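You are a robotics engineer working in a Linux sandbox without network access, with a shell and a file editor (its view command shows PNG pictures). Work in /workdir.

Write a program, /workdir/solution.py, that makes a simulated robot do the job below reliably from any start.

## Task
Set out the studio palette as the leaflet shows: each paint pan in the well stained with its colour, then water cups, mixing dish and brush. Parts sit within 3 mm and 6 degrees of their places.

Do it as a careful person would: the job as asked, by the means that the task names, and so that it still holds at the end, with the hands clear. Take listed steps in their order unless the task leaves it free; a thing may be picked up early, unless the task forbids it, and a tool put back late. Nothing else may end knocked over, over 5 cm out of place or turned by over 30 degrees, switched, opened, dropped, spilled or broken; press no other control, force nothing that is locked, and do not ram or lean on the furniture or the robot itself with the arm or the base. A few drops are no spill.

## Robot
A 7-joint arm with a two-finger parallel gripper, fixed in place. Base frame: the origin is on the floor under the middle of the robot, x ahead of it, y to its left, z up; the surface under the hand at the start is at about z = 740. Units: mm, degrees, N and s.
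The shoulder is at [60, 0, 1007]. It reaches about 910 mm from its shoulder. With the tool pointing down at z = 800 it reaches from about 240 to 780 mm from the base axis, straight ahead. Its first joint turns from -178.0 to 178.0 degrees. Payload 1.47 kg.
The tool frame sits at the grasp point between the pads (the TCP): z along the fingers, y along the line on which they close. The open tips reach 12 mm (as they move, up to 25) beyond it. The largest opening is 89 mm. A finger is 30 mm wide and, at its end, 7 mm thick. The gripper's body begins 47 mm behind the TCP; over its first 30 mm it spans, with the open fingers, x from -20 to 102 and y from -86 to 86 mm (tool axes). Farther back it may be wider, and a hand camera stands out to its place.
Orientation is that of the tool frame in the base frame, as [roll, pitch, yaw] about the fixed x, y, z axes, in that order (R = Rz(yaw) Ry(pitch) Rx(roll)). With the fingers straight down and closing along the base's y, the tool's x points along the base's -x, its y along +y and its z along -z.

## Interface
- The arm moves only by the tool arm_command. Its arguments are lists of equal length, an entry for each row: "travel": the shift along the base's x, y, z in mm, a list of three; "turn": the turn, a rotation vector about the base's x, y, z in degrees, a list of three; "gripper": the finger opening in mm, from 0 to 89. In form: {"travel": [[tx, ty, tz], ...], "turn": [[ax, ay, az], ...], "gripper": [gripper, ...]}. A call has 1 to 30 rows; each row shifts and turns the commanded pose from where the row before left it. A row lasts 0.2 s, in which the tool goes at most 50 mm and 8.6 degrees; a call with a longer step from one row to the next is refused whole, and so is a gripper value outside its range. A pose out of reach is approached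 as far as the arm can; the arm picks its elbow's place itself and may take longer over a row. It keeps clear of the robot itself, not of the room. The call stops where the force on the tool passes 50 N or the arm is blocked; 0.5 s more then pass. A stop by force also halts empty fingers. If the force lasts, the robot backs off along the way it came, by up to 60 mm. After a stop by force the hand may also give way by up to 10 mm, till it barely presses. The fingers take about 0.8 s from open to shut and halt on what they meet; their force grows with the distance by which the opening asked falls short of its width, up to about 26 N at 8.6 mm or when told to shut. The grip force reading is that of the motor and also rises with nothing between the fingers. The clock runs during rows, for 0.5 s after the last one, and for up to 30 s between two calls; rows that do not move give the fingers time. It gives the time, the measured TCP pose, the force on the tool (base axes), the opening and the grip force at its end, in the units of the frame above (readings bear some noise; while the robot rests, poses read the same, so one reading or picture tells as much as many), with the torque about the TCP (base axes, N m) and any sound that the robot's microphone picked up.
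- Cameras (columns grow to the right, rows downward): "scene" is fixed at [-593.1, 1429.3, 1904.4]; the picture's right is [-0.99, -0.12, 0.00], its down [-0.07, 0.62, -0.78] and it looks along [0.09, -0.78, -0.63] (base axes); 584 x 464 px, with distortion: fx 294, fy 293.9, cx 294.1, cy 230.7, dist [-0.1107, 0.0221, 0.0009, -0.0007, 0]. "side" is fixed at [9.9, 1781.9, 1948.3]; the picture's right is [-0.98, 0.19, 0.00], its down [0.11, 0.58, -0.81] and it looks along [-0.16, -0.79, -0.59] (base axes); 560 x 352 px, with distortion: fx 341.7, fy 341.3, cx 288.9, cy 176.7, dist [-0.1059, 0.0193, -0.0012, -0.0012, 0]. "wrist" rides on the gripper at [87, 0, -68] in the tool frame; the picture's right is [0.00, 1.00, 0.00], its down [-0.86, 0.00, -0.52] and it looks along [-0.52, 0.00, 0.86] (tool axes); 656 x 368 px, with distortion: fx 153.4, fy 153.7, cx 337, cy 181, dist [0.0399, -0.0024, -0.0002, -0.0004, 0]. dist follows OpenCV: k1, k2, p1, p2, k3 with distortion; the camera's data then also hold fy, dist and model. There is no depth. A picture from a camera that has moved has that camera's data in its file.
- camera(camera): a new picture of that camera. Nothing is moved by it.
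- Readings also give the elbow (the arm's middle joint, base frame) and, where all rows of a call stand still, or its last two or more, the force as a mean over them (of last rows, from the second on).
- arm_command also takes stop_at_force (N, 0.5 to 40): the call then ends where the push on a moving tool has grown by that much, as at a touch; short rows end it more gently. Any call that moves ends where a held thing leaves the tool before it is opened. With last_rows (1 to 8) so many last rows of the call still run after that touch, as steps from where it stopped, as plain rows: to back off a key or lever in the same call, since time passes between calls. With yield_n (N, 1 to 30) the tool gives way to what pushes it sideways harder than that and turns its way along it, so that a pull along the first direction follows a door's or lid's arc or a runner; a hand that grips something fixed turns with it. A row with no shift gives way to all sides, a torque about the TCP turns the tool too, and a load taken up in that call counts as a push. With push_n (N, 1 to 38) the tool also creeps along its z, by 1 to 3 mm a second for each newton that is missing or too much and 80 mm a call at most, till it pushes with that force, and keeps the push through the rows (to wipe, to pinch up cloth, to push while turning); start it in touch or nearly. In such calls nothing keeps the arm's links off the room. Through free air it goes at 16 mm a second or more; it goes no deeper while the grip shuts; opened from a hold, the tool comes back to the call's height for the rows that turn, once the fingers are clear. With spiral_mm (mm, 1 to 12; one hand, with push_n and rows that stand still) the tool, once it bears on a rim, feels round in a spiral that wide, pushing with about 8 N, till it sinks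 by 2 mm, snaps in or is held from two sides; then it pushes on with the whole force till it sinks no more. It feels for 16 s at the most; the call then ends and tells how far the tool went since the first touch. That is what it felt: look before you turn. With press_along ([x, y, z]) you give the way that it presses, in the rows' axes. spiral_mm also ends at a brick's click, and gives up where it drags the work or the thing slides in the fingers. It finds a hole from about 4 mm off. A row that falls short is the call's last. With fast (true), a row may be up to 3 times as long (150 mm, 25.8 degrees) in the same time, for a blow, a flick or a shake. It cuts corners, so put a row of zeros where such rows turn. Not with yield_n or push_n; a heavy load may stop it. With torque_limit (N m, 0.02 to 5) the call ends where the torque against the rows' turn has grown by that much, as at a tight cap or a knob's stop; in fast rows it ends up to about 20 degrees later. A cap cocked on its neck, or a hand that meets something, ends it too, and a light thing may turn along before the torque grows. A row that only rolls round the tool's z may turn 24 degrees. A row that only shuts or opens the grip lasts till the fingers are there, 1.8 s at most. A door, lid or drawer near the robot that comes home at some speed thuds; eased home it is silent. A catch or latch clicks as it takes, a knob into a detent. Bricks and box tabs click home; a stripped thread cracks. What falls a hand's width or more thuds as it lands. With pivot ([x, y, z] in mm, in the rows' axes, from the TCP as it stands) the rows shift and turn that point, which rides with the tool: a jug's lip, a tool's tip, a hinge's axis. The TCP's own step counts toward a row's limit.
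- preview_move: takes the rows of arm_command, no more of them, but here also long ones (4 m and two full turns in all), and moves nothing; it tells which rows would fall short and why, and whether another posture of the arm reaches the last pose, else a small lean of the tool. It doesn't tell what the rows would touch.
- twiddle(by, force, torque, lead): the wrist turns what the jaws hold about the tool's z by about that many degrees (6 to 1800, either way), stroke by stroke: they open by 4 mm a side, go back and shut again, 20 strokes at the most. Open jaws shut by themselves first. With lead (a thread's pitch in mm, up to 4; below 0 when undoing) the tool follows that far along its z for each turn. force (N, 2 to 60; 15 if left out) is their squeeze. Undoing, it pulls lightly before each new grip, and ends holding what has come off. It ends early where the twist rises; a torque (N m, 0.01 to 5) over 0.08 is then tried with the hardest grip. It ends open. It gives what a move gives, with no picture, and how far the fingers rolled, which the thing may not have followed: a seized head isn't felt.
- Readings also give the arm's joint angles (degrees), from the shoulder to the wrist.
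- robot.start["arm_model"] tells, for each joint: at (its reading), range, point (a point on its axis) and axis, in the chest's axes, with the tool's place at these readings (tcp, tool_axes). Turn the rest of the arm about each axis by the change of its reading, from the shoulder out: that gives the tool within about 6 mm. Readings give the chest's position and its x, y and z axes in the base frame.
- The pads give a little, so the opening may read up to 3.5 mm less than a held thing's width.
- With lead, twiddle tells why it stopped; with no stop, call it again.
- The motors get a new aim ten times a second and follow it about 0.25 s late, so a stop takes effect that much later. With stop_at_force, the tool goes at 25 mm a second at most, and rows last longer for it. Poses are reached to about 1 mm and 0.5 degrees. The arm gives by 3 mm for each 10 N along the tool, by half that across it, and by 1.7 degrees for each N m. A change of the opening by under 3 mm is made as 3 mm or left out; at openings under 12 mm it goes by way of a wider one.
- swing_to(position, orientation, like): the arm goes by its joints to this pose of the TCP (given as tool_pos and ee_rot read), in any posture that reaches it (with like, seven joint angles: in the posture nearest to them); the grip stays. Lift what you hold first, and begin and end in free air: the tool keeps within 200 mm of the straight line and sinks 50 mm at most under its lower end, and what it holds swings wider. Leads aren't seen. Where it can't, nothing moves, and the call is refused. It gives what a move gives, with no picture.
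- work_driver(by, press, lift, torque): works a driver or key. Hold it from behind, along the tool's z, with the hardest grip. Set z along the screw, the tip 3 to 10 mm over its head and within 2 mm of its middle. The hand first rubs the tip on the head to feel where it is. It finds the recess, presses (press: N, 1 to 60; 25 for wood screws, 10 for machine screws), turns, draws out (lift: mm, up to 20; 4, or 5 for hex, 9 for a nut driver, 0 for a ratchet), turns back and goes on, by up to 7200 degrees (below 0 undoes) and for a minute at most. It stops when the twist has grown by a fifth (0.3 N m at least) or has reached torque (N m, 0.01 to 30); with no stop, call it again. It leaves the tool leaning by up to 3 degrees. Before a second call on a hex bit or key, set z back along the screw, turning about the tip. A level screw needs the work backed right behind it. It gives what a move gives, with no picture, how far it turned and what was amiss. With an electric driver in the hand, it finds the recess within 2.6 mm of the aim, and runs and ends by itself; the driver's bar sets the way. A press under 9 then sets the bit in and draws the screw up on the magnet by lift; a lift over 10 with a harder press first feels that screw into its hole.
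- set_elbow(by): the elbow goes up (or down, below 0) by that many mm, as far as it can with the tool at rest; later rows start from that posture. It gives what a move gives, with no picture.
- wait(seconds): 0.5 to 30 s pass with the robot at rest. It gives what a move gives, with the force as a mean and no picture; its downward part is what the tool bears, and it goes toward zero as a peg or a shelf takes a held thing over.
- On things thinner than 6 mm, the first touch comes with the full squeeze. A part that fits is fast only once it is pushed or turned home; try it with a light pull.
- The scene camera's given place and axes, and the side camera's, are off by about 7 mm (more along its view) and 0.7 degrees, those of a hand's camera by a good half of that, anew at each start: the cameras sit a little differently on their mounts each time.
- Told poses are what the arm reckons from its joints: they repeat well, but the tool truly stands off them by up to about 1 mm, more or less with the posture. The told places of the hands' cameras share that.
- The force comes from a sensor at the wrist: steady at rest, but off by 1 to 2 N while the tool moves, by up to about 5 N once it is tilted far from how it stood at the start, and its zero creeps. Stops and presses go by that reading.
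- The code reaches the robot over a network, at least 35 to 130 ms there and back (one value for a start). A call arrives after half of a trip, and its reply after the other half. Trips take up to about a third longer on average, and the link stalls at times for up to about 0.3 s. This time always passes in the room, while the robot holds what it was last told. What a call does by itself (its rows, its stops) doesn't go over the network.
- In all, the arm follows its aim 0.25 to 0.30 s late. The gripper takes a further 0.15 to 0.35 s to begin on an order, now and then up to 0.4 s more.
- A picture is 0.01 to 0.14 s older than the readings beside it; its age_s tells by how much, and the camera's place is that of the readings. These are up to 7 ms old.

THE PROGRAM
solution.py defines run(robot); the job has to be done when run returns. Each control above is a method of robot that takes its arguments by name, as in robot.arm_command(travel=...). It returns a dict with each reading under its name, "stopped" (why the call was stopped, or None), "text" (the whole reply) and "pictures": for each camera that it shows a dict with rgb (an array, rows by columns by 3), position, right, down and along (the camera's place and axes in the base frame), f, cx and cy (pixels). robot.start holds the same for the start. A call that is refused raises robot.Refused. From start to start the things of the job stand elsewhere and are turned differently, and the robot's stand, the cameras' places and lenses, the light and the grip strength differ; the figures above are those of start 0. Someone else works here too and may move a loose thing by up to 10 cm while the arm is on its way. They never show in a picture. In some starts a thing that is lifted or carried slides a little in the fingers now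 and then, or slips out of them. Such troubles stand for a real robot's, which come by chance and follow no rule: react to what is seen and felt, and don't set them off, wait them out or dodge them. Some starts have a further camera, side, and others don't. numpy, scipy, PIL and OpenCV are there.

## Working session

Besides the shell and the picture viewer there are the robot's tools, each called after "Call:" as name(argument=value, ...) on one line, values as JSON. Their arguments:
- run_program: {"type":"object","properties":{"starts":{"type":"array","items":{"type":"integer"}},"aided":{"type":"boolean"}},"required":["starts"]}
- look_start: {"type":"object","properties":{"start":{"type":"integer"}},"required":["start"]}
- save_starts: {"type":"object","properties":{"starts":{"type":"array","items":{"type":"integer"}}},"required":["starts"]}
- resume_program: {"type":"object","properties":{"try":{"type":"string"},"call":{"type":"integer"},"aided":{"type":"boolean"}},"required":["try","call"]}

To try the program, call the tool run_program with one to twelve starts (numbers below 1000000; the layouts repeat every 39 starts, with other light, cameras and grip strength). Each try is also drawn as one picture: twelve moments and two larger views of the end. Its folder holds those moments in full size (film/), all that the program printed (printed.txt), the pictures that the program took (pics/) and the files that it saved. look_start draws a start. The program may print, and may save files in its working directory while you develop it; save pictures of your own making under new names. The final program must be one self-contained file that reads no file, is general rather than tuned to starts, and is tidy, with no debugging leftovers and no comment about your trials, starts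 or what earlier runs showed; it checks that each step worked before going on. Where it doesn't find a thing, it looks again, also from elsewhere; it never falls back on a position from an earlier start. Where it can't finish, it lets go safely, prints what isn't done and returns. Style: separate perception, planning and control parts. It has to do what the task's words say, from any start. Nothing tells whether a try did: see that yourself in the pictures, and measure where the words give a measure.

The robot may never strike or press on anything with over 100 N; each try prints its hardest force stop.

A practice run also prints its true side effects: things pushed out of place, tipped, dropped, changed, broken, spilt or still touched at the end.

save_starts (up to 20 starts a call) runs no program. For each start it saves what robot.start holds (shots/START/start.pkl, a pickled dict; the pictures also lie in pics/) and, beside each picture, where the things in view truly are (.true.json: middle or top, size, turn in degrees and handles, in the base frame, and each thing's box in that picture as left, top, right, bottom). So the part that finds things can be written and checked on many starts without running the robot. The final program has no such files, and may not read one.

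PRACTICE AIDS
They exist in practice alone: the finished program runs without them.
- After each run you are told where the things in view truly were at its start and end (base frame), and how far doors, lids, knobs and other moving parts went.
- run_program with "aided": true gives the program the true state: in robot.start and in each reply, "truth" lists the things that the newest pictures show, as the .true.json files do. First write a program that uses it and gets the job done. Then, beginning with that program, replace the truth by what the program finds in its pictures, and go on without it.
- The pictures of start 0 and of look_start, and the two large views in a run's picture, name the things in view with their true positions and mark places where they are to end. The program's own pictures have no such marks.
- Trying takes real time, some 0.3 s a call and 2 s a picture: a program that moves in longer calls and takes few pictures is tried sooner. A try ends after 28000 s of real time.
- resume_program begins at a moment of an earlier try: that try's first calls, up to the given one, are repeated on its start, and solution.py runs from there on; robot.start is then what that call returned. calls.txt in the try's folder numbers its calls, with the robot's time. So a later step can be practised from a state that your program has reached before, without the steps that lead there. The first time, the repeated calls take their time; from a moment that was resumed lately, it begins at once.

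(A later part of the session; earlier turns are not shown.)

```bash
cd /workdir && cat src/10_shapes.py src/15_solids.py src/25_ground.py
```

```text
# =============================================================================
# The things, as the leaflet shows them
# =============================================================================

# The palette's frame lies in its top face: x to the right, y toward the back row.
TABLE_GUESS = 740.0
PALETTE_LOW, PALETTE_HIGH = np.array([-153.0, -132.0]), np.array([153.0, 103.0])
MAT_LEVEL, TABLE_LEVEL, WELL_DEPTH = -13.0, -24.0, 7.0
PLAY = 0.7
TALLEST = 300.0
MAT_GREY = 130.0

PAN_SIZE = np.array([26.0, 38.0, 16.0])
CUP_RADIUS, CUP_HEIGHT = 19.0, 34.0
DISH_SIZE = np.array([116.0, 80.0, 30.0])
TAB_SIZE = np.array([7.0, 42.0, 14.0])

# The pan wells in the leaflet's order: x, y, turn and the colour of each.
PAN_WELLS = {
    "grey": (92, 72, 0, (111, 116, 126)),
    "black": (46, 72, 0, (45, 46, 48)),
    "blue": (0, 72, 0, (41, 57, 158)),
    "teal": (-46, 72, 0, (34, 132, 137)),
    "green": (-92, 72, 0, (50, 108, 45)),
    "white": (-122, 23, 90, (199, 201, 202)),
    "beige": (-122, -23, 90, (177, 156, 125)),
    "purple": (122, -23, 90, (79, 42, 115)),
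    "brown": (122, 23, 90, (80, 54, 42)),
    "yellow": (-92, -72, 0, (197, 185, 32)),
    "gold": (-46, -72, 0, (155, 113, 36)),
    "orange": (0, -72, 0, (187, 94, 27)),
    "red": (46, -72, 0, (161, 32, 31)),
    "pink": (92, -72, 0, (181, 86, 128)),
}
CUP_WELLS = {"first cup": (64.0, 24.0), "second cup": (64.0, -24.0)}
DISH_WELL = (-30.0, 0.0)
BRUSH_RADIUS, CRADLE_HEIGHT = 5.4, 9.6
FORK_X, FORK_Y, FORK_SADDLE, FORK_TOP = 28.0, -114.7, 5.5, 15.0


def ring(radius, z, count):
    """Points of a level circle and their outward directions."""
    a = np.linspace(0, 2 * np.pi, count, endpoint=False)
    out = np.c_[np.cos(a), np.sin(a), np.zeros(count)]
    return out * radius + Z * z, out


def frame_line(width, length, z, spacing, share=0.8):
    """Points on the sides of a level rectangle and their outward directions."""
    points, out = [], []
    for across, along, half, run in ((X, Y, width / 2, length), (Y, X, length / 2, width)):
        steps = np.linspace(-0.5, 0.5, max(2, round(run * share / spacing) + 1)) * run * share
        for side in (-1, 1):
            points += [across * side * half + along * s + Z * z for s in steps]
            out += [across * side] * len(steps)
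    return np.array(points), np.array(out)


def palette_edges():
    """The edges of the palette's top face: points, the way to their bright side and whose well they bound."""
    edges = {}
    for name, (x, y, angle, _) in PAN_WELLS.items():
        width, length = (PAN_SIZE[1::-1] if angle else PAN_SIZE[:2]) + 2 * PLAY
        points, out = frame_line(width, length, 0, 6, 0.7)
        edges[name] = (points + (x, y, 0), out)
    for name, (x, y) in CUP_WELLS.items():
        points, out = ring(CUP_RADIUS + PLAY, 0, 20)
        edges[name] = (points + (x, y, 0), out)
    points, out = frame_line(*(DISH_SIZE[:2] + 2 * PLAY), 0, 6, 0.9)
    edges["mixing dish"] = (points + (*DISH_WELL, 0), out)
    points, out = frame_line(*(PALETTE_HIGH - PALETTE_LOW), 0, 7, 0.85)
    edges["palette"] = (points + (*(PALETTE_HIGH + PALETTE_LOW) / 2, 0), -out)
    points, bright = (np.vstack(column) for column in zip(*edges.values()))
    return points, bright, np.repeat(list(edges), [len(out) for _, out in edges.values()])


# The hand, in the tool's frame.
CAMERA_PLACE = np.array([87.0, 0.0, -68.0])
CAMERA_AXIS = unit([-0.52, 0.0, 0.86])
OPEN = 89.0


def tip_reach(opening):
    """How far the fingertips stand beyond the TCP; they swing on an arc."""
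    return float(np.sqrt(52.0 ** 2 - (opening / 2 - 10.0) ** 2) - 26.6)


RIDGE, STEP, EDGE = range(3)
ANY_WAY = (0.0, 0.0, 0.0, -1.0)


def box_ring(width, length, z):
    return np.array([(x * width / 2, y * length / 2, z)
                     for x, y in ((1, -1), (1, 1), (-1, 1), (-1, -1))])


def round_rings(profile, count):
    return [ring(radius, z, count)[0] for radius, z in profile]


class Shape:
    """A kind of part: a solid of level rings (top first) and the lines that pictures show of it.

    A line is a bright RIDGE, a STEP toward a paler side, or just an EDGE.  It
    shows when the camera is on the side of both its gates and when the first
    three numbers of "lit", a direction, point upward by more than the fourth.
    The rests are the ways in which the part may lie, each with its period of turn.
    """

    def __init__(self, kind, rings, rests, grain):
        self.kind, self.rests, self.grain = kind, rests, grain
        self.rings = np.array(rings, float)
        self.is_round = self.rings.shape[1] > 4
        self.radius = float(np.linalg.norm(self.rings, axis=2).max())
        self.ahead = np.roll(self.rings, -1, 1)
        walls = unit(np.cross(self.rings[1:] - self.rings[:-1], (self.ahead - self.rings)[:-1]))
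        cap = np.broadcast_to(Z, walls[:1].shape)
        self.faces = np.concatenate([cap, walls, -cap])
        self.skin = self._skin()
        self.pieces = [self.skin]
        self.half = np.abs(self.skin).max(0)
        self._lines = []

    def _skin(self):
        """Points all over the solid's wall."""
        points = []
        for upper, lower in zip(self.rings, self.rings[1:]):
            for share in np.linspace(0, 1, int(abs(upper[0, 2] - lower[0, 2]) / 7) + 2):
                level = upper + (lower - upper) * share
                for a, b in zip(level, np.roll(level, -1, 0)):
                    points += list(np.linspace(a, b, int(np.linalg.norm(b - a) / 7) + 1, endpoint=False))
        return np.unique(np.round(points, 2), axis=0)

    def ring_edges(self, level):
        """The edges of a ring: both ends, the face above and the face below."""
        return zip(self.rings[level], self.ahead[level], self.faces[level], self.faces[level + 1])

    def wall_edges(self, level):
        """The edges that run down from a ring: both ends and both faces."""
        faces = self.faces[level + 1]
        return zip(self.rings[level], self.rings[level + 1], np.roll(faces, 1, 0), faces)

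    def line(self, a, b, look, toward, gates, weight, lit=ANY_WAY):
        length = np.linalg.norm(b - a)
        count = max(1, round(length / (4 * self.grain)))
        for share in (np.arange(count) + 0.5) / count:
            self._lines.append((a + (b - a) * share, unit(b - a), toward, gates, look,
                                weight * length / count, lit))

    def outline(self, edges, look, weight, inward=False, lit=None):
        """Lines where edges bound the part's picture; lit is the least rise of the face seen."""
        for a, b, one, other in edges:
            for seen, unseen in ((one, other), (other, one)):
                self.line(a, b, look, (one + other) * (-1 if inward else 1), (seen, -unseen), weight,
                          ANY_WAY if lit is None else (*seen, lit))

    def creases(self, edges, weight):
        """Lines between two faces in sight, of which the upper one is paler."""
        for a, b, one, other in edges:
            for upper, lower in ((one, other), (other, one)):
                self.line(a, b, STEP, upper - lower, (upper, lower), weight, (*unit(upper - lower), 0.2))

    def rim(self, inward, downward, weight, lit=ANY_WAY):
        """A bright line round the top, which reaches so far onto the top and down the wall."""
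        for a, b, _, out in self.ring_edges(0):
            for top, wall in ((1, 1), (1, -1), (-1, 1))[:3 if downward else 2]:
                middle = -(out * inward * (top > 0) + Z * downward * (wall > 0)) / 2
                self.line(a + middle, b + middle, RIDGE, out + Z, (top * Z, wall * out), weight, lit)

    def band(self, level, z, paler, weight, lit=None):
        """A step round the wall below a ring, paler upward (1) or downward (-1)."""
        upper, lower = self.rings[level], self.rings[level + 1]
        points = upper + (lower - upper) * (z - upper[0, 2]) / (lower[0, 2] - upper[0, 2])
        for a, b, out in zip(points, np.roll(points, -1, 0), self.faces[level + 1]):
            self.line(a, b, STEP, paler * Z, (out, out), weight, ANY_WAY if lit is None else (*out, lit))

    def finished(self):
        (self.points, self.along, self.toward, self.gates, self.looks, self.weights,
         self.lit) = (np.array(column) for column in zip(*self._lines))
        return self

    def weights_from(self, eyes, ups):
        """How much each line counts from eyes, with ups pointing up; both in the shape's frame."""
        shown = ups @ self.lit[:, :3].T > self.lit[:, 3]
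        for gate in (self.gates[:, 0], self.gates[:, 1]):
            shown &= eyes @ gate.T > (gate * self.points).sum(1)
        return self.weights * shown * np.sqrt(np.abs(1 - (unit(eyes) @ self.along.T) ** 2))


def pan_solid():
    width, length, height = PAN_SIZE
    rings = [box_ring(width, length, height / 2), box_ring(width, length, 3 - height / 2),
             box_ring(width - 3.6, length - 3.6, -height / 2)]
    rests = [(np.eye(3), 180), (turn(Y * 90), 360), (turn(Y * 59), 360),
             (turn(X * 90), 360), (turn(Y * 180), 180)]
    return Shape("pan", rings, rests, 1.25)


def pan_shape(paint):
    """Deep paint sets off a pan's white rim; any paint but white shows as a band on its walls."""
    shape = pan_solid()
    upper = [*shape.ring_edges(0), *shape.wall_edges(0)]
    lower = [*shape.wall_edges(1), *shape.ring_edges(1), *shape.ring_edges(2)]
    if paint == "white":
        shape.outline(upper, STEP, 1.0, True, 0.35)
        shape.outline(upper, EDGE, 0.15)
    else:
        shape.band(0, -1.5, -1, 0.8)
        shape.outline(shape.wall_edges(0), EDGE, 0.5)
        for a, b, _, out in shape.ring_edges(0):
            shape.line(a - Z, b - Z, STEP, Z, (out, out), 0.8, (*-Z, 0.7))
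    if paint == "deep":
        shape.rim(1.5, 1.2, 1.0, (*Z, -0.7))
    else:
        shape.creases(upper, 1.0)
    if paint == "pale":
        shape.outline(shape.ring_edges(0), EDGE, 1.0)
    shape.outline(lower, STEP, 0.8, True, 0.35)
    shape.creases([*shape.wall_edges(1), *shape.ring_edges(2)], 0.6)
    shape.outline(lower, EDGE, 0.15)
    return shape.finished()


def pan_rim():
    shape = pan_solid()
    shape.rim(1.5, 1.2, 1.0)
    return shape.finished()


def cup_shape():
    """Polished steel: a standing cup shows only its rim, a lying one its ends, an overturned one its pale foot."""
    top = CUP_HEIGHT / 2
    rings = round_rings([(CUP_RADIUS, top), (CUP_RADIUS, 3 - top), (CUP_RADIUS - 1.8, -top)], 24)
    shape = Shape("cup", rings, [(np.eye(3), 0), (turn(Y * 90), 360), (turn(Y * 180), 0)], 1.25)
    shape.rim(1.2, 0.0, 1.0, (*Z, 0.5))
    for a, b, _, out in shape.ring_edges(0):
        shape.line(a, b, STEP, -Z, (-Z, out), 1.0, (*unit(out - Z * 0.5), 0.5))
        shape.line(a - 1.2 * out, b - 1.2 * out, STEP, out, (Z, Z), 0.8)
    for a, b, bevel, _ in shape.ring_edges(2):
        out = unit(bevel * (1, 1, 0))
        shape.line(a, b, STEP, Z, (bevel, bevel), 1.0, (*unit(out - Z * 0.3), 0.5))
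        shape.line(a + out, b + out, STEP, -out, (-Z, -Z), 1.0, (*-Z, 0.9))
    for a, b, one, other in shape.wall_edges(0):
        for gates in ((one, -other), (-one, other)):
            shape.line(a, b, EDGE, one, gates, 0.25, (*-Z, -0.5))
    return shape.finished()


def dish_shape():
    length, width, height = DISH_SIZE
    rings = [box_ring(length, width, height / 2 - TAB_SIZE[2]), box_ring(length, width, -height / 2)]
    shape = Shape("dish", rings, [(np.eye(3), 180)], 2.2)
    shape.rim(2.5, 0.0, 1.0)
    tab = box_ring(*TAB_SIZE[:2], height / 2)
    for a, b in zip(tab, np.roll(tab, -1, 0)):
        shape.line(a, b, EDGE, np.cross(b - a, Z), (Z, Z), 0.6)
    shape.pieces.append(np.vstack([tab, tab - Z * TAB_SIZE[2]]))
    return shape.finished()


def brush_shape():
    """The brush lies along its z, the bristles at the lower end."""
    profile = [(2.8, 85), (BRUSH_RADIUS, 35), (BRUSH_RADIUS, -36), (4.8, -61.5), (4.8, -72), (1.0, -85)]
    shape = Shape("brush", round_rings(profile, 12), [(turn(Y * 90), 360)], 1.7)
    shape.outline([*shape.wall_edges(0), *shape.wall_edges(1)], STEP, 1.0)
    shape.outline([*shape.wall_edges(3), *shape.wall_edges(4)], STEP, 1.5)
    shape.outline(shape.ring_edges(0), STEP, 4.0)
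    shape.band(1, -36, -1, 4.0, 0.3)
    shape.band(2, -61.5, 1, 4.0, 0.3)
    return shape.finished()


PAINTED_PAN, PALE_PAN, WHITE_PAN = pan_shape("deep"), pan_shape("pale"), pan_shape("white")
PAN_RIM, CUP, DISH, BRUSH = pan_rim(), cup_shape(), dish_shape(), brush_shape()
CUPS = tuple(CUP_WELLS)
SHAPES = {name: {"white": WHITE_PAN, "beige": PALE_PAN}.get(name, PAINTED_PAN) for name in PAN_WELLS}
SHAPES.update({CUPS[0]: CUP, CUPS[1]: CUP, "mixing dish": DISH, "brush": BRUSH})

# Where each part belongs, in the palette's frame and in the order of the work.
HOMES = {name: pose((x, y, PAN_SIZE[2] / 2 - WELL_DEPTH), turn(Z * angle))
         for name, (x, y, angle, _) in PAN_WELLS.items()}
HOMES.update({name: pose((*well, CUP_HEIGHT / 2 - WELL_DEPTH)) for name, well in CUP_WELLS.items()})
HOMES["mixing dish"] = pose((*DISH_WELL, DISH_SIZE[2] / 2 - WELL_DEPTH))
HOMES["brush"] = pose((0.5, FORK_Y, FORK_SADDLE + BRUSH_RADIUS), turn(Y * 90))
STAGES = (tuple(PAN_WELLS), CUPS, ("mixing dish",), ("brush",))


# =============================================================================
# Perception: the ground
# =============================================================================


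def mosaic(views, points):
    """The colours at a grid of points, each the median of the three best views of it."""
    colours, merits = [], []
    for view in views:
        colour, seen = view.flattened(points)
        sight = view.eye - points
        colours.append(colour)
        merits.append(seen * sight[..., 2] / (sight ** 2).sum(-1))
    best = np.argsort(-np.array(merits), 0)[:3]
    colours = np.take_along_axis(np.array(colours), best[..., None], 0)
    seen = np.take_along_axis(np.array(merits), best, 0) > 0
    return np.median(np.where(seen[..., None], colours, colours[:1]), 0), seen[0]


class Ground:
    """The heights of table, mat and palette, and of the tall things that stand behind them.

    Its maps keep the frame that the palette had when they were made.
    """

    LOW, HIGH = np.array([-700, -400]), np.array([700, 500])

    def __init__(self, palette, views=None):
        """Without pictures, all that lies well behind the palette counts as tall."""
        self.frame = self.palette = palette
        self.bare = np.full((self.HIGH - self.LOW)[::-1], TABLE_LEVEL, np.float32)
        if views:
            self.mat_low, self.mat_high = self._mat_outline(views)
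            self.tall = self._tall_things(views)
            white = np.median(mosaic(views, level_grid(palette, PALETTE_LOW, PALETTE_HIGH, 0, 5))[0], (0, 1))
            self.cast = white / white.mean()
            self.paint(self.bare, carry(palette, corners((*self.mat_low, 0), (*self.mat_high, 0))), MAT_LEVEL)
        else:
            self.tall = self.bare.copy()
            self.tall[int(PALETTE_HIGH[1] + 115 - self.LOW[1]):] = TALLEST
        self.lay_palette(palette)

    def lay_palette(self, palette, placed=()):
        """Takes the palette, which may slide on the mat, to lie at this pose with these parts in it."""
        self.palette, self.floor = palette, self.bare.copy()

        def box(middle, size, level):
            self.paint(self.floor, carry(palette, box_ring(*size, 0) + (*middle, 0)), level)

        box((PALETTE_HIGH + PALETTE_LOW) / 2, PALETTE_HIGH - PALETTE_LOW, 0.0)
        for x in (-FORK_X, FORK_X):
            box((x, FORK_Y), (6, 24), FORK_TOP)
            box((x, FORK_Y), (8, 14), FORK_SADDLE)
        for name in (name for name in HOMES if name != "brush"):
            pieces = [carry(palette @ HOMES[name], piece) for piece in SHAPES[name].pieces]
            if name in placed:
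                for piece in pieces:
                    self.paint(self.floor, piece, self.local(piece)[:, 2].max())
            else:
                middle = pieces[0].mean(0)
                self.paint(self.floor, pieces[0] + 2.5 * unit(pieces[0] - middle), -WELL_DEPTH)

    def on_the_mat(self, palette):
        """A pose of the palette, made level and brought to the known height."""
        return pose((*palette[:2, 3], self.frame[2, 3]), turn(Z * bearing(palette[:3, 0])))

    def paint(self, heights, points, level):
        """Sets a map of heights to a level within the outline of some points."""
        cells = np.round(self.local(points)[:, :2] - self.LOW).astype(np.int32)
        return cv2.fillConvexPoly(heights, cv2.convexHull(cells), float(level))

    def _mat_outline(self, views):
        """The first long straight edge on each side of the palette."""
        step, low, high = 2.0, np.array([-520.0, -320.0]), np.array([520.0, 320.0])
        picture, seen = mosaic(views, level_grid(self.frame, low, high, MAT_LEVEL, step))
        tone = cv2.GaussianBlur(np.log(picture + 10), (0, 0), 0.8)
        hue = tone - 0.7 * tone.mean(2, keepdims=True)
        outline = np.zeros((2, 2))
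        for axis in (0, 1):
            rise = np.gradient(hue, axis=1 - axis) * seen[..., None]
            across = np.arange(low[1 - axis], high[1 - axis], step)
            span = np.abs(across) < 130 if axis == 0 else np.abs(np.abs(across) - 240) < 80
            profile = np.linalg.norm(np.median(np.compress(span, rise, axis), axis), axis=1)
            places = np.arange(low[axis], high[axis], step)
            for side, (sign, start) in enumerate(((-1, PALETTE_LOW[axis]), (1, PALETTE_HIGH[axis]))):
                outward = np.nonzero(sign * (places - start) > 25)[0][::sign]
                first = np.argmax(profile[outward] > 0.3 * profile[outward].max())
                outline[side, axis] = places[outward[first + profile[outward[first:first + 3]].argmax()]]
        return outline

    def _tall_things(self, views):
        """Heights for the leaflet and other large pale things beyond the mat, which lean back."""
        step = 5
        points = level_grid(self.frame, self.LOW, self.HIGH, TABLE_LEVEL, step)
        picture, seen = mosaic(views, points)
        hue = picture / (picture.mean(2, keepdims=True) + 1)
        tint = np.linalg.norm(hue - np.median(hue[seen & self.is_on_palette(points)], 0), axis=2)
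        behind = self.local(points)[..., 1] - self.mat_high[1]
        table = np.median(tint[seen & (behind > 15) & (behind < 45)])
        pale = (behind > 15) & (~seen | (tint < 0.5 * table))
        pale = cv2.morphologyEx(pale.astype(np.uint8), cv2.MORPH_OPEN, np.ones((3, 3), np.uint8))
        count, labels, stats, _ = cv2.connectedComponentsWithStats(pale)
        large = np.isin(labels, 1 + np.nonzero(stats[1:, cv2.CC_STAT_AREA] * step ** 2 > 6000)[0])
        large = np.maximum.accumulate(large, 0).astype(np.uint8)
        depth = cv2.distanceTransform(cv2.dilate(large, np.ones((3, 3), np.uint8)), cv2.DIST_L2, 3)
        heights = np.minimum(TABLE_LEVEL + depth * step * 4, TALLEST).astype(np.float32)
        return cv2.resize(heights, self.bare.shape[::-1], interpolation=cv2.INTER_LINEAR)

    def light(self, view):
        """How bright a picture is, by the mat, and the colour of its light, by the palette."""
        points = level_grid(self.frame, self.mat_low + 5, self.mat_high - 5, MAT_LEVEL, 10)
        colours, seen = view.flattened(points)
        seen &= ~self.is_on_palette(points, 15)
        return self.cast * (np.median(colours[seen]) / MAT_GREY if seen.sum() > 20 else 1.0)

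    def surroundings(self):
        """The corners of the box in which parts may lie."""
        return self.mat_low - 46, self.mat_high + (46, 70)

    def local(self, points):
        return carry(inverse(self.frame), points)

    def height(self, points, heights=None):
        """The height of the floor (or of another map of heights) under points."""
        cells = self.local(points)[..., :2] - self.LOW
        return pick(self.floor if heights is None else heights, cells) + self.frame[2, 3]

    def downhill(self, point, radius):
        """The way in which the floor steps down round a point, or None where it is level."""
        around, out = ring(radius, 0, 24)
        slope = -self.height(point + around) @ out
        return unit(slope) if np.linalg.norm(slope) > 15 else None

    def rest_heights(self, shape, rotations, spots):
        """For each rotation, the heights at which a part meets the floor with its middle over spots."""
        skin = shape.skin @ rotations.transpose(0, 2, 1)
        lowest = np.argsort(skin[..., 2], 1)[:, :len(shape.skin) * 2 // 3:len(shape.skin) // 60 + 1]
        skin = np.take_along_axis(skin, lowest[..., None], 1)
        stride = (1, self.floor.shape[1])
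        cells = (np.round(skin @ self.frame[:3, :2]) @ stride).astype(np.int32)[..., None] \
            + (np.round(self.local(spots)[:, :2] - self.LOW) @ stride).astype(np.int32)
        return (self.floor.take(cells, mode="clip") - skin[..., 2:].astype(np.float32)).max(1) + self.frame[2, 3]

    def is_on_palette(self, point, margin=0.0):
        spot = carry(inverse(self.palette), point)[..., :2]
        return ((spot > PALETTE_LOW - margin) & (spot < PALETTE_HIGH + margin)).all(-1)
```

```bash
cd /workdir && cat src/50_grips.py src/60_arm.py src/65_hand.py
```

```text
# =============================================================================
# Planning: room, grips and places
# =============================================================================

# How much wider than a part the fingers open round it: as a rule, and where room is short.
SLACK, SNUG = 9.0, 5.0


class Room:
    """What the hand has to keep clear of: the ground and the parts that lie about."""

    def __init__(self, ground, parts=(), blocks=(), headroom=0.0):
        self.ground = ground
        self.cruise = max([ground.palette[2, 3] + 38 + headroom,
                           *(piece[:, 2].max() + 10 for part in parts for piece in part.pieces())])
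        self.hub = ground.palette[:3, 3] + Z * 100
        self.heights = np.maximum(ground.floor, ground.tall)
        for points in [*blocks, *(piece for part in parts for piece in part.pieces())]:
            block = ground.paint(np.full_like(self.heights, TABLE_LEVEL), points, ground.local(points)[:, 2].max())
            np.maximum(self.heights, block, self.heights)
        self.snug, self.tight, self.wide = (
            cv2.dilate(self.heights, cv2.getStructuringElement(cv2.MORPH_ELLIPSE, (n, n))) for n in (3, 5, 13))

    def clearance(self, tool, opening, heights):
        points = carry(tool, hand_points(round(opening)))
        return float((points[:, 2] - self.ground.height(points, heights)).min())

    def is_open(self, tool, opening):
        return self.clearance(tool, opening, self.wide) > 6

    def risk(self, tool, width, way, slack=SLACK):
        """How close the hand comes to things when it leaves a grip along a way; inf if it touches."""
        heights, least = (self.tight, 1.2) if slack == SLACK else (self.snug, 0.7)
        for where, opening in ((tool, width + slack), (tool, width), (shifted(tool, way * 12), width + slack)):
            if self.clearance(where, opening, heights) < least:
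                return np.inf
        return float(np.clip((1.2 - self.clearance(tool, width + slack, self.wide)) / 3, 0, 1.5))

    def pulled_in(self, tool):
        """A pose brought forward from the tall things, so that the hand can turn freely."""
        excess = max(0.0, self.ground.local(tool[:3, 3])[1] - 20)
        return shifted(tool, -excess * self.ground.frame[:3, 1])

    def free_spots(self, radius):
        """Points of the mat with nothing within a radius, and how much room each has."""
        free = cv2.distanceTransform((self.heights == MAT_LEVEL).astype(np.uint8), cv2.DIST_L2, 5)
        spots = level_grid(self.ground.frame, self.ground.mat_low, self.ground.mat_high, MAT_LEVEL, 15)
        spots = spots.reshape(-1, 3)
        space = self.ground.height(spots, free) - self.ground.frame[2, 3]
        enough = space >= min(radius, space.max())
        return spots[enough], space[enough]


# For each kind: middles of grips along its z, and how far past them the fingertips may reach, with costs.
GRIPS = {"pan": ((0.0,), ((3.0, 0.0), (-1.0, 0.3), (-5.0, 0.7))),
         "cup": ((0.0,), ((6.0, 0.0), (-2.0, 0.1), (2.5, 0.8))),
         "dish": ((8.0,), ((3.5, 0.0), (1.0, 0.4), (-1.5, 0.8))),
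         "brush": ((0.0, -22.0, 22.0, -44.0), ((6.0, 0.0), (3.5, 0.4), (1.5, 1.5)))}
# The tilt from which each kind of part, let go, surely falls on its foot.
RIGHTING = {"pan": 31.0, "cup": 21.0, "dish": 1.0, "brush": 1.0}

Plan = collections.namedtuple("Plan", "cost grip width slack release home")
# A grip that failed: where the fingertips were bound for, their line of closing and the height at which they stopped.
Snag = collections.namedtuple("Snag", "aim closing height")


def levelled(part):
    """A part's pose; a round one is turned about its axis till its y is level."""
    if not part.shape.is_round or part.tilt < 2:
        return part.pose
    return part.pose @ pose(rotation=turn(Z * bearing(-part.pose[2, :3])))


def pad_area(shape, grip, width):
    """About how much of a pad (in square mm) bears on a box."""
    pad = level_grid(pose(rotation=turn(X * 90)), (-10.5, 0), (11, 15), 0, 1.0) + Z * (tip_reach(width) - 14.5)
    return (np.abs(carry(grip, pad)) < shape.half).all(-1).sum()


def grips(part, cramped=False):
    """Ways to hold a part: cost, the tool's pose in the part's frame and the width held.

    Where it is cramped, it may also be held off its middle or by its very top.
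    """
    shape, kind = part.shape, part.shape.kind
    if shape.is_round:
        closings = [(way, 2 * shape.half[0]) for way in ring(1, 0, 24)[0]]
    else:
        widths = list(zip((X, Y, Z), PAN_SIZE)) if kind == "pan" else [(X, TAB_SIZE[0])]
        closings = [(side * way, width) for way, width in widths for side in (-1, 1)]
    middles, depths = GRIPS[kind]
    offsets = (0.0,)
    if cramped and kind == "pan":
        offsets, depths = (0.0, -7.0, 7.0, -14.0, 14.0), (*depths, (-2.7, 0.8), (-9.0, 1.2))
    elif cramped and kind == "cup":
        middles = (0.0, -7.0, 7.0, -13.0, 13.0)
    elif cramped and kind == "brush":
        middles, depths = (0.0, *range(-66, 67, 12)), (*depths, (2.5, 0.9), (0.6, 2.5))
    for (closing, width), pitch in itertools.product(closings, range(-180, 180, 15)):
        along = turn(closing * pitch) @ (X if closing[2] else -Z)
        axes = np.array([np.cross(closing, along), closing, along]).T
        lean = angle_between(part.pose[:3, :3] @ along, -Z)
        if lean > 62 or abs(part.pose[2, :3] @ closing) > 0.7:
            continue
        for middle, (depth, cost), offset in itertools.product(middles, depths, offsets):
            grip = pose(Z * middle + along * (depth - tip_reach(width)) + axes[:, 0] * offset, axes)
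            if kind == "pan":
                holds = pad_area(shape, grip, width) > (70 if cramped else 140)
            elif kind == "dish":
                holds = lowest_point(grip, width) > shape.rings[0, 0, 2] + 0.7
            else:
                holds = depth > 0 or abs(along[2]) > 0.7
            if holds:
                yield cost + (lean / 25) ** 2 + width / 60 + abs(middle - middles[0] + offset) / 12, grip, width


def cheapest(options):
    """Those options that are possible, by their cost, which each has as its first entry."""
    return sorted((option for option in options if option[0] < np.inf), key=lambda option: option[0])


class Planner:
    """Chooses how to grip a part and where to take it."""

    def __init__(self, kinematics, room, snags=()):
        self.kinematics, self.room, self.snags = kinematics, room, snags

    def _awkwardness(self, tool):
        return (abs(self.kinematics.spin(tool)) / 150) ** 4

    def _in_reach(self, tool, **wrist):
        poses = tool, backed(tool, 35), shifted(tool, Z * 50)
        return all(self.kinematics.posture(t, **wrist) is not None for t in poses)

    def homings(self, name, grip, width):
        """The hand's poses that put a part in its place, with their costs."""
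        palette = self.room.ground.palette
        for angle in range(0, 360, 15 if SHAPES[name].is_round else 180):
            home = HOMES[name] @ pose(rotation=turn(Z * angle))
            tool = palette @ home @ grip
            lean = angle_between(tool[:3, 2], -Z)
            if lean < 31:
                outward = unit(home[:3, 3] * (1, 1, 0)) @ (home @ grip)[:3, 0]
                yield ((lean / 20) ** 2 + self._awkwardness(tool) + 0.3 * outward
                       + self.room.risk(tool, width, Z)), tool, home

    def _set_down_spots(self, part):
        spots, space = self.room.free_spots(part.shape.radius + 22)
        reach = np.linalg.norm((spots - self.kinematics.shoulder)[:, :2], axis=1)
        cost = (np.abs(reach - 480) / 80) ** 2 - np.minimum(space, 70) / 15 \
            + np.linalg.norm(spots - part.centre, axis=1) / 250
        chosen = []
        for spot in spots[np.argsort(cost)]:
            if len(chosen) < 3 and all(np.linalg.norm(spot - other) > 60 for other in chosen):
                chosen.append(spot)
        return chosen

    def set_downs(self, part, grip, width, spots=None):
        """The hand's poses that leave a part on the mat the right way up, or nearer to it."""
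        shape, held = part.shape, inverse(grip)
        leans = []
        for lean in range(-20, 61, 5):
            tilt = angle_between(hand_axes(0, lean) @ held[:3, 2], Z)
            off = abs(tilt - 90) if shape is BRUSH else tilt
            if off <= RIGHTING[shape.kind] + 0.1:
                leans.append((off / 20 + (lean / 45) ** 2, lean))
            elif part.tilt > 135 and 80 < tilt < 106:
                leans.append((3 + abs(tilt - 90) / 20 + (lean / 45) ** 2 + width / -20, lean))
        for rank, spot in enumerate(spots or self._set_down_spots(part)):
            for (cost, lean), aside in itertools.product(sorted(leans)[:3], (0, -40, 40, -65, 65, -90, 90)):
                rotation = hand_axes(self.kinematics.azimuth(spot) + aside, lean) @ held[:3, :3]
                yield self._on_the_mat(shape, spot, rotation, grip, width, cost + rank / 3 + abs(aside) / 100)

    def shifts(self, part, grip, width, spots=None):
        """The hand's poses that leave a part as it lies, but where there is room and an easy reach."""
        for rank, spot in enumerate(spots or self._set_down_spots(part)):
            for aside in (0, -40, 40):
                angle = self.kinematics.azimuth(spot) - self.kinematics.azimuth(part.centre) + aside
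                rotation = turn(Z * angle) @ part.pose[:3, :3]
                yield self._on_the_mat(part.shape, spot, rotation, grip, width, rank / 3 + abs(aside) / 100)

    def _on_the_mat(self, shape, spot, rotation, grip, width, cost):
        tool = pose(spot - Z * (shape.skin @ rotation[2]).min(), rotation) @ grip
        return cost + self.room.risk(tool, width, -tool[:3, 2]), tool, None

    def pushes(self, brush):
        """The first and last poses of shut fingers that push a brush along the palette's edge, past its corner."""
        palette = self.room.ground.palette
        (x, y, z), handle = carry(inverse(palette), brush.centre), brush.pose[:3, 2] @ palette[:3, 0]
        y = max(y, PALETTE_HIGH[1] + 11.5) if y > 0 else min(y, PALETTE_LOW[1] - 11.5)
        outward = self.kinematics.azimuth(brush.centre)
        axes = hand_axes(outward + wrap(bearing(palette[:3, 0]) - outward, 180))
        for side in (handle, -handle) if abs(handle) > 0.98 else ():
            first, last = (pose(carry(palette, (along, y, z + tip_reach(0) - 3)), axes)
                           for along in (x + side * (BRUSH.radius + 22), -side * (PALETTE_HIGH[0] - 45)))
            if (all(self.room.clearance(tool, 0, self.room.snug) > 0.7 for tool in between(first, last, 15))
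                    and self._in_reach(first) and self._in_reach(last)):
                yield first, last

    def _would_snag(self, tool, width):
        aim = carry(tool, Z * tip_reach(width))
        return any(np.linalg.norm((aim - snag.aim)[:2]) < 5.5 and abs(tool[:3, 1] @ snag.closing) > 0.9
                   and lowest_point(tool, width) < snag.height + 1 for snag in self.snags)

    def _picks(self, part, slack):
        """The grips that there is room for, the best first. Less is known of the ground far from the palette."""
        picks = []
        for cost, grip, width in grips(part, slack < SLACK):
            tool = part.pose @ grip
            cost += self.room.risk(tool, width, -tool[:3, 2], slack)
            if cost < np.inf and not self._would_snag(tool, width):
                outward = unit(part.centre - self.room.hub)[:2] @ (carry(tool, Z * tip_reach(width)) - part.centre)[:2]
                picks.append((cost + self._awkwardness(tool) + outward / 50, grip, width))
        return cheapest(picks)

    def _best_plans(self, part, picks, slack, ends):
        """The few best plans that join a grip to one of its ends."""
        plans, tried = [], 0
        for cost, grip, width in picks:
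            options = cheapest(ends(grip, width))
            if options and self._in_reach(part.pose @ grip, bend=-90):
                cost += 0 if self._in_reach(part.pose @ grip) else 2
                reached = (end for end in options if self._in_reach(end[1]))
                plans += [Plan(cost + more, grip, width, slack, tool, home)
                          for more, tool, home in itertools.islice(reached, 1)]
                tried += 1
            if tried >= 12:
                break
        return cheapest(plans)[:4]

    def plans(self, name, part, slacks, aside=False):
        """Ways to take a part home, the best first, and then ways to set it down for a new grip."""
        spots = self._set_down_spots(part)
        for slack in slacks:
            picks = self._picks(part, slack)
            for ends in (lambda grip, width: self.homings(name, grip, width),
                         lambda grip, width: self.set_downs(part, grip, width, spots),
                         lambda grip, width: self.shifts(part, grip, width, spots))[aside:]:
                yield from self._best_plans(part, picks, slack, ends)
# =============================================================================
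# Control
# =============================================================================


# How far the arm may come to rest from where it is told to be.
STICKING = np.array([0.6, 0.6, 0.6, 0.35, 0.35, 0.35])


class Trouble(Exception):
    """A step did not work out; the job may try it again another way."""


class Lost(Trouble):
    """A part is nowhere to be seen."""


class Blocked(Trouble):
    """Something is in the way that was not known to be there, or that is not there any more."""


class Arm:
    """Moves the tool and keeps track of where it is told to be and where it is."""

    def __init__(self, robot):
        self.robot = robot
        self.kinematics = Kinematics(robot.start)
        self.mount = Mount(robot.start["pictures"]["wrist"], reading_pose(robot.start))
        self.grip = OPEN
        self.load = np.zeros((1, 3))
        self._note(robot.start)
        self.aim = self.tool

    def _note(self, reading):
        self.tool = reading_pose(reading)
        self.opening = float(reading["width"])
        self.joints = np.array(reading["joint angles"], float)
        self.force = np.array(reading["contact_force"], float)

    def _rows(self, poses):
        steps = list(zip([self.aim] + poses, poses))
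        return {"travel": [(b[:3, 3] - a[:3, 3]).tolist() for a, b in steps],
                "turn": [turn_vector(b[:3, :3] @ a[:3, :3].T).tolist() for a, b in steps],
                "gripper": [float(self.grip)] * len(poses)}

    def follow(self, poses, **options):
        """Runs through the poses; tells whether the last one was reached."""
        for first in range(0, len(poses), 30):
            rows = poses[first:first + 30]
            try:
                reading = self.robot.arm_command(**self._rows(rows), **options)
            except self.robot.Refused as refusal:
                raise Trouble("a move was refused") from refusal
            self._note(reading)
            self.aim = nearest_on([self.aim] + rows, self.tool) if reading["stopped"] else rows[-1]
            off = difference(self.aim, self.tool)
            if not options:
                self.aim = nudged(self.aim, off - np.clip(off, -STICKING, STICKING))
            if reading["stopped"] or np.abs(off).max() > 5:
                return False
        return True

    def can_follow(self, poses):
        stride = len(poses) // 29 + 1
        poses = poses[::-1][::stride][::-1]
        try:
            return "would fall short" not in self.robot.preview_move(**self._rows(poses))["text"]
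        except self.robot.Refused:
            return False

    def move(self, target, step=44.0, **options):
        return self.follow(between(self.aim, target, step), **options)

        self.grip = float(np.clip(opening, 0, OPEN))
        self.follow([self.aim])

    def swing(self, target):
        """Goes by the joints into the elbow-up posture of a pose."""
        joints = self.kinematics.posture(target)
        if joints is None:
            return False
        angles = Rotation.from_matrix(target[:3, :3]).as_euler("xyz", degrees=True)
        try:
            reading = self.robot.swing_to(position=target[:3, 3].tolist(),
                                          orientation=angles.tolist(), like=joints.tolist())
        except self.robot.Refused:
            return False
        self._note(reading)
        there = np.linalg.norm(self.tool[:3, 3] - target[:3, 3]) < 3
        self.aim = target if there else self.tool
        return bool(there)

    def feel(self, target, step, force, slow=15.0):
        """Creeps to a pose, the last stretch in small steps; tells whether it got there without a touch."""
        back = self.aim[:3, 3] - target[:3, 3]
        if np.linalg.norm(back) < slow + 5:
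            return self.move(target, step, stop_at_force=force)
        near = shifted(target, unit(back) * slow)
        return self.follow(between(self.aim, near, 5) + between(near, target, step), stop_at_force=force)

    def raised(self, tool, floor):
        """A pose lifted till the hand and what it holds are above a floor."""
        lowest = min(lowest_point(tool, self.grip), carry(tool, self.load)[:, 2].min())
        return shifted(tool, Z * max(0.0, floor - lowest))

    def _through(self, waypoints):
        """Poses from the present aim through waypoints, without steps that lead nowhere."""
        poses = [self.aim]
        for waypoint in waypoints:
            if np.abs(difference(poses[-1], waypoint)).max() > 0.05:
                poses += between(poses[-1], waypoint, 48.0)
        return poses[1:]

    def _routes(self, target, room):
        """Ways up, across and down to a target: straight, or turning well away from tall things."""
        first, last = self.raised(self.aim, room.cruise), self.raised(target, room.cruise)
        for start, end in ((first, last), (room.pulled_in(first), room.pulled_in(last))):
            across = [self.raised(t, room.cruise) for t in self.kinematics.glide(start, end, self.joints)]
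            if all(room.is_open(t, self.grip) for t in across[:-1]) or start is not first:
                yield self._through([first, start, *across, last, target]) or [target]

    def _glide(self, target, room, then):
        for poses in self._routes(target, room):
            if self.can_follow(poses + list(then)):
                if not self.follow(poses):
                    raise Trouble("the arm was stopped on its way")
                return True
        return False

    def travel(self, target, room, then=()):
        """Goes to a target from which the further poses are in reach; tells whether it could.

        Where the straight way would cramp the arm, it first changes posture over the palette.
        """
        freedom = self.kinematics.freedom
        if freedom(self.joints) > 1 and self._glide(target, room, then) and freedom(self.joints) > 0.35:
            return True
        height = room.cruise + 55
        self.follow(self._through([self.raised(self.aim, room.cruise), room.pulled_in(self.raised(self.aim, height))]))
        for over in self._stopovers(target, room.hub):
            if self.swing(room.pulled_in(self.raised(over, height))) and self._glide(target, room, then):
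                return True
        return self._glide(target, room, then)

    def _stopovers(self, target, hub):
        """Poses between a hub and a target: first turned as the target is, then plainly upright."""
        for upright, share in itertools.product((False, True), (0.5, 0.8, 0.0)):
            spot = hub + (target[:3, 3] - hub) * (share, share, 0)
            heading = self.kinematics.azimuth(spot)
            twist = turn(Z * (heading - self.kinematics.azimuth(target[:3, 3])))
            yield pose(spot, hand_axes(heading) if upright else twist @ target[:3, :3])

    def look(self):
        picture = self.robot.camera(camera="wrist")["pictures"]["wrist"]
        return View(picture, self.tool, self.opening, self.mount)


class Hand:
    """Takes, carries and lets go of parts, checking each step; notes where the fingertips snag."""

    def __init__(self, arm):
        self.arm = arm
        self.shape = self.held = None
        self.width = OPEN
        self.snags = []

    def part(self):
        """The part in the fingers."""
        return Part(self.shape, self.arm.tool @ self.held)

    def is_holding(self):
        return self.held is not None and abs(self.arm.opening - self.width + 1.5) < 4

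    def check_hold(self):
        if not self.is_holding():
            raise Trouble("the part is not in the fingers")

    def take(self, part, grip, width):
        """From just behind a grip, goes round the part, shuts the fingers and lifts it."""
        arm, tool = self.arm, part.pose @ grip
        arm.move(backed(tool, HOVER - 6))
        if not arm.feel(tool, 2.5, 4, 10):
            self.snags.append(Snag(carry(tool, Z * tip_reach(width)), tool[:3, 1], lowest_point(arm.tool, arm.grip)))
            arm.move(backed(tool, HOVER))
            raise Blocked("the fingers met something")
        seen = inverse(arm.tool) @ part.pose
        arm.set_grip(max(0.0, width - 12))
        self.shape, self.width = part.shape, width
        self.held = pose(seen[:3, 3] * (1, 0, 1) + Y * inverse(grip)[1, 3], inverse(grip)[:3, :3])
        arm.load = carry(self.held, part.shape.skin)
        self.check_hold()
        arm.move(shifted(arm.aim, Z * 20), 10)
        self.check_hold()

    def look(self):
        """A picture, by which the part's pose in the fingers is brought up to date."""
        view, where = self.arm.look(), self.part().pose
        near = view.above(carry(where, Z * self.shape.half[2])) if self.shape.kind == "pan" else view
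        firm = fit_part(self.shape, where, [near], HELD_FAST, (2, 1.5), view.tool)
        slid = fit_part(self.shape, where, [near], SLID, (8, 6, 4, 3, 2, 1.5), view.tool)
        best = slid if slid.score > 1.2 * firm.score + 0.05 else firm
        if best.score > 0.2:
            self.held = inverse(view.tool) @ best.pose
        return view

    def lower(self, seated):
        """Lowers the part to a pose of the hand; gives how far above that it came to bear.

        A part that stops with its bevel in the well's mouth is pushed on gently; a cup would jam, and is eased in.
        """
        short = self._press(seated, 1.5, 4)
        if self.shape is CUP and 1.7 < short < WELL_DEPTH - 0.5:
            return self.jiggle(seated, 6, 2.5)
        return self._press(seated, 0.8, 9) if 2.5 < short < WELL_DEPTH - 0.5 else short

    def _press(self, seated, step, force):
        self.arm.feel(shifted(seated, -Z * 0.8), step, force)
        return self.arm.tool[2, 3] - seated[2, 3]

    def jiggle(self, seated, force=8, width=3.5):
        """Feels round for the well's mouth; gives how far the part then is above its seat."""
        self.arm.follow([self.arm.aim], push_n=force, spiral_mm=width, press_along=[0.0, 0.0, -1.0])
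        self.arm.aim = self.arm.tool
        return self.arm.tool[2, 3] - seated[2, 3]

    def let_go(self, way):
        """Opens the fingers a little and draws back; gives the part as it was left."""
        arm, part = self.arm, self.part()
        arm.set_grip(self.width + SLACK)
        self.held, arm.load = None, np.zeros((1, 3))
        arm.move(shifted(arm.aim, way * 12), 6)
        arm.move(shifted(arm.aim, way * (HOVER - 12)))
        return part


HOVER = 34.0
HELD_FAST, SLID = (0.5, 0, 0.2, 0, 0.3, 0), (1.5, 0.3, 4, 0.5, 3, 0.5)
```

```bash
cd /workdir/dev && cat data.py && cat log.py | head -80 && cat v8.py && cat lg.sh
```

```text
from sol import *
import sol, pickle, glob, time
np.set_printoptions(suppress=True,linewidth=200)
def shots(run,mount=None):
    if mount is None:
        d=pickle.load(open(run+'/shots.pkl','rb')); mount=Mount(d,reading_pose(d)); c=cal(run); mount.error=c['err']; mount.place=c.get('place',mount.place)
    out=[]
    with open(run+'/shots.pkl','rb') as f:
        while True:
            try: d=pickle.load(f)
            except EOFError: break
            d['rgb']=cv2.imdecode(d['rgb'],1)
            v=View(d,reading_pose(d),d['width'],mount); v.tag=d['tag']; v.truth=d['truth']; v.call=d['call']; out.append(v)
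    return out
def cal(run): return pickle.load(open(run+'/cal.pkl','rb'))
def crop(v,pt,r=36,s=4):
    u=v.project(np.array(pt,float)); M=np.array([[s,0,r*s-u[0]*s],[0,s,r*s-u[1]*s]])
    return np.ascontiguousarray(np.clip(cv2.warpAffine(v.rgb,M,(2*r*s,2*r*s),flags=cv2.INTER_CUBIC),0,255).astype(np.uint8)[:,:,::-1]),M
def sheet(ims,cols,name='a'):
    ims=list(ims)
    while len(ims)%cols: ims.append(ims[0]*0)
    cv2.imwrite(f'/workdir/view/{name}.png',np.vstack([np.hstack(ims[i:i+cols]) for i in range(0,len(ims),cols)]))
def label(im,t,y=12): cv2.putText(im,t,(2,y),0,.42,(0,0,0),3); cv2.putText(im,t,(2,y),0,.42,(0,255,255),1); return im
def ray(v,u):
    K=np.array([[v.focal[0],0,v.middle[0]],[0,v.focal[1],v.middle[1]],[0,0,1]])
    x=cv2.undistortPointsIter(np.array([[u]],float),K,np.array(v.distortion,float),None,None,(3,50,1e-6))[0,0]
    return unit(v.camera[:3,:3]@np.r_[x,1])
def uncrop(M,p): return (np.array(p,float)-M[:,2])/M[0,0]
def onz(v,u,z): d=ray(v,u); return v.eye+d*(z-v.eye[2])/d[2]
def tri(obs):
    A=np.zeros((3,3));b=np.zeros(3)
    for v,u in obs: d=ray(v,u); Q=np.eye(3)-np.outer(d,d); A+=Q; b+=Q@v.eye
    return np.linalg.solve(A,b)

def draw(im,M,v,part,col=None):
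    S=part.shape; w=S.weights_from(carry(inverse(part.pose),v.eye),part.pose[2,:3]); i=np.nonzero(w)[0]
    for k,u in zip(i,v.project(carry(part.pose,S.points[i]))):
        p=M@np.r_[u,1]; cv2.circle(im,(int(p[0]*4),int(p[1]*4)),4,col or [(0,0,255),(0,255,0),(255,255,0)][S.looks[k]],-1,8,2)
    return im
def sname(s): return 'white' if s is WHITE_PAN else s.kind
def nms(parts):
    out=[]
    for p in parts:
        if not any(p.overlaps(o) for o in out): out.append(p)
    return out
def truth_pose(v,name):
    for t in v.truth or []:
        if t['name'].startswith(name): return t
class Run:
    def __init__(s,name):
        s.dir=name if '/' in name else '/workdir/runs/'+name; s.name=s.dir.split('/')[-1]; s.cal=cal(s.dir); s.raw=[]
        with open(s.dir+'/shots.pkl','rb') as f:
            while True:
                try: s.raw.append(pickle.load(f))
                except EOFError: break
        s.mount=Mount(s.raw[0],reading_pose(s.raw[0])); s.mount.error=s.cal['err']; s.mount.place=s.cal.get('place',s.mount.place); s.P=s.cal['P']; s.F=s.cal.get('frame',s.P); s._g=None
    def view(s,d):
        d=dict(d); d['rgb']=cv2.imdecode(d['rgb'],1); v=View(d,reading_pose(d),d['width'],s.mount); v.tag=d['tag']; v.truth=d['truth']; v.call=d['call']; return v
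    def get(s,tag='',a=0,b=10**9,n=40): return [s.view(d) for d in [d for d in s.raw if d['tag'].startswith(tag) and a<=d['call']<=b][:n]]
    def first(s): return [s.view(d) for d in s.raw[:30] if d['tag'] in('find_palette:','survey:')][:23]
    @property
    def G(s):
        if s._g is None: s._g=Ground(s.F,s.first()); s._g.lay_palette(s.P)
        return s._g
def runs(pat): return (Run(r) for r in sorted(glob.glob('/workdir/runs/'+pat)))
import re
def parse_part(name,txt,G):
    m=re.match(r'<(\w+) \[([^\]]*)\] tilt (\S+) yaw (\S+) s([\d.]+)>',txt); c=[float(x) for x in m[2].replace(',',' ').split()]; t=float(m[3]); y=float(m[4])
    R=G.frame[:3,:3]@turn(Z*y)@(turn(Y*t) if t>45 else np.eye(3)) if t<45 or t>135 else G.frame[:3,:3]@turn(Z*y)@turn(Y*t)
    return Part(SHAPES[name],pose(carry(G.frame,c),R),float(m[5]))
def scene(R,call):
    """ground with placed parts and the known parts at a call"""
    G=R.G; placed=set(); parts={}; n=0; cur=None; pal=R.F
    for l in open(R.dir+'/log.txt'):
        m=re.match(r'  #(\d+)',l)
        if m: n=int(m[1])
        if n>call: break
        if l.startswith('< survey') or '< survey' in l[:14]: parts={}
        m=re.match(r'=   ([a-z ]+) (<.*>)',l)
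        if m: parts[m[1]]=parse_part(m[1],m[2],G)
        m=re.match(r'> set_out \[([a-z ]+)\]',l)
        if m: cur=m[1]; placed.discard(cur)
        if l.startswith('<< bring_home True'): placed.add(cur)
        m=re.match(r'<+ lay_palette None \[([^\]]*)\]',l)
        if m: pal=nudged(R.F,np.array([float(x) for x in m[1].split()]))
    G.lay_palette(pal,placed); parts.update({k:at_home(k,pal) for k in placed})
    return G,parts,placed
def fmt(p,G): return None if p is None else '<%s %s tilt %.0f yaw %.0f s%.2f>'%('white' if p.shape is WHITE_PAN else p.shape.kind,G.local(p.centre).round(1),p.tilt,bearing(p.pose[:3,0])-bearing(G.frame[:3,0]),p.score)


BUDGET = [1100, 3300]


class _Logged:
    def __init__(s, robot):
        import time
        s._r = robot; s.start = robot.start; s.Refused = robot.Refused; s.last = robot.start
        s.n = 0; s.shots = []; s.truth = robot.start.get('truth'); s.f = open('log.txt', 'w'); s.t0 = time.time(); s.tag = ''

    def note(s, *a):
        print(*a, file=s.f, flush=True)

    def __getattr__(s, name):
        import time, pickle
        def call(**k):
            s.n += 1
            if s.n > BUDGET[0] or time.time() - s.t0 > BUDGET[1]: raise RuntimeError('dev budget')
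            opts = {a: b for a, b in k.items() if a not in ('travel', 'turn', 'gripper', 'position', 'orientation', 'like')}
            try:
                r = getattr(s._r, name)(**k)
            except s.Refused as e:
                s.note('  #%d' % s.n, name, 'REFUSED', e); raise
            if r.get('truth'): s.truth = r['truth']
            if name == 'camera':
                d = dict(r['pictures'][k['camera']]); d.update(tool_pos=s.last['tool_pos'], ee_rot=s.last['ee_rot'], width=s.last['width'], truth=r.get('truth'), tag=s.tag, call=s.n)
                d['rgb'] = cv2.imencode('.png', d['rgb'])[1]
                with open('shots.pkl', 'ab') as f: pickle.dump(d, f)
                s.note('  #%d shot %d %s' % (s.n, len(s.shots), s.tag)); s.shots.append(1)
            elif name == 'preview_move':
                if 'short' in r['text']: s.note('  #%d' % s.n, r['text'][:200])
            else:
                s.last = r
                extra = [l for l in r['text'].split('\n') if l.split(':')[0] not in ('time', 'tool_pos', 'ee_rot', 'contact_force', 'wrist_torque', 'width', 'gripper_force', 'joint angles', 'elbow', 'chest position', 'chest axes') and not l.startswith('joints allow')]
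                s.note('  #%d %.0fs' % (s.n, time.time() - s.t0), name[:5], len(k.get('travel', [])), opts or '', r['tool_pos'], r['ee_rot'], 'F', r['contact_force'], 'w', r['width'], r['gripper_force'], 'q', [round(a) for a in r['joint angles']], ' '.join(extra)[:260])
            return r
        return call
from data import *
import sys
# usage: run call x y z [r]  (palette coordinates) ...
a=sys.argv[1:]; ims=[]
for spec in a:
    r,c0,c1,x,y,z,rad=spec.split(','); R=Run(r)
    for v in R.get('',int(c0),int(c1),3):
        rad_=int(rad); im=crop(v,carry(R.F,(float(x),float(y),float(z))),rad_,160/rad_ if False else 160//rad_)[0]
        ims.append(label(cv2.resize(im,(320,320)),'%s #%d'%(r[4:],v.call)))
sheet(ims,4)
#!/bin/bash
# lg.sh run from to : compact log between two call numbers
python3 - "$@" <<'P'
import sys,re
r,a,b=sys.argv[1],int(sys.argv[2]),int(sys.argv[3]); n=0
for l in open('/workdir/runs/'+r+'/log.txt'):
    m=re.match(r'  #(\d+)',l)
    if m: n=int(m[1])
    if a<=n<=b:
        l=re.sub(r' q \[[^\]]*\]','',l) if len(sys.argv)<5 else l
        l=re.sub(r' \d+s arm_c','',l); l=re.sub(r'stopped in row (\d+): the force on the tool changed.*',r'STOP\1',l); l=l.replace("{'stop_at_force': ",'sf').replace(', ',' ').replace('mean force','mF')
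        print(l.rstrip()[:190])
P
```

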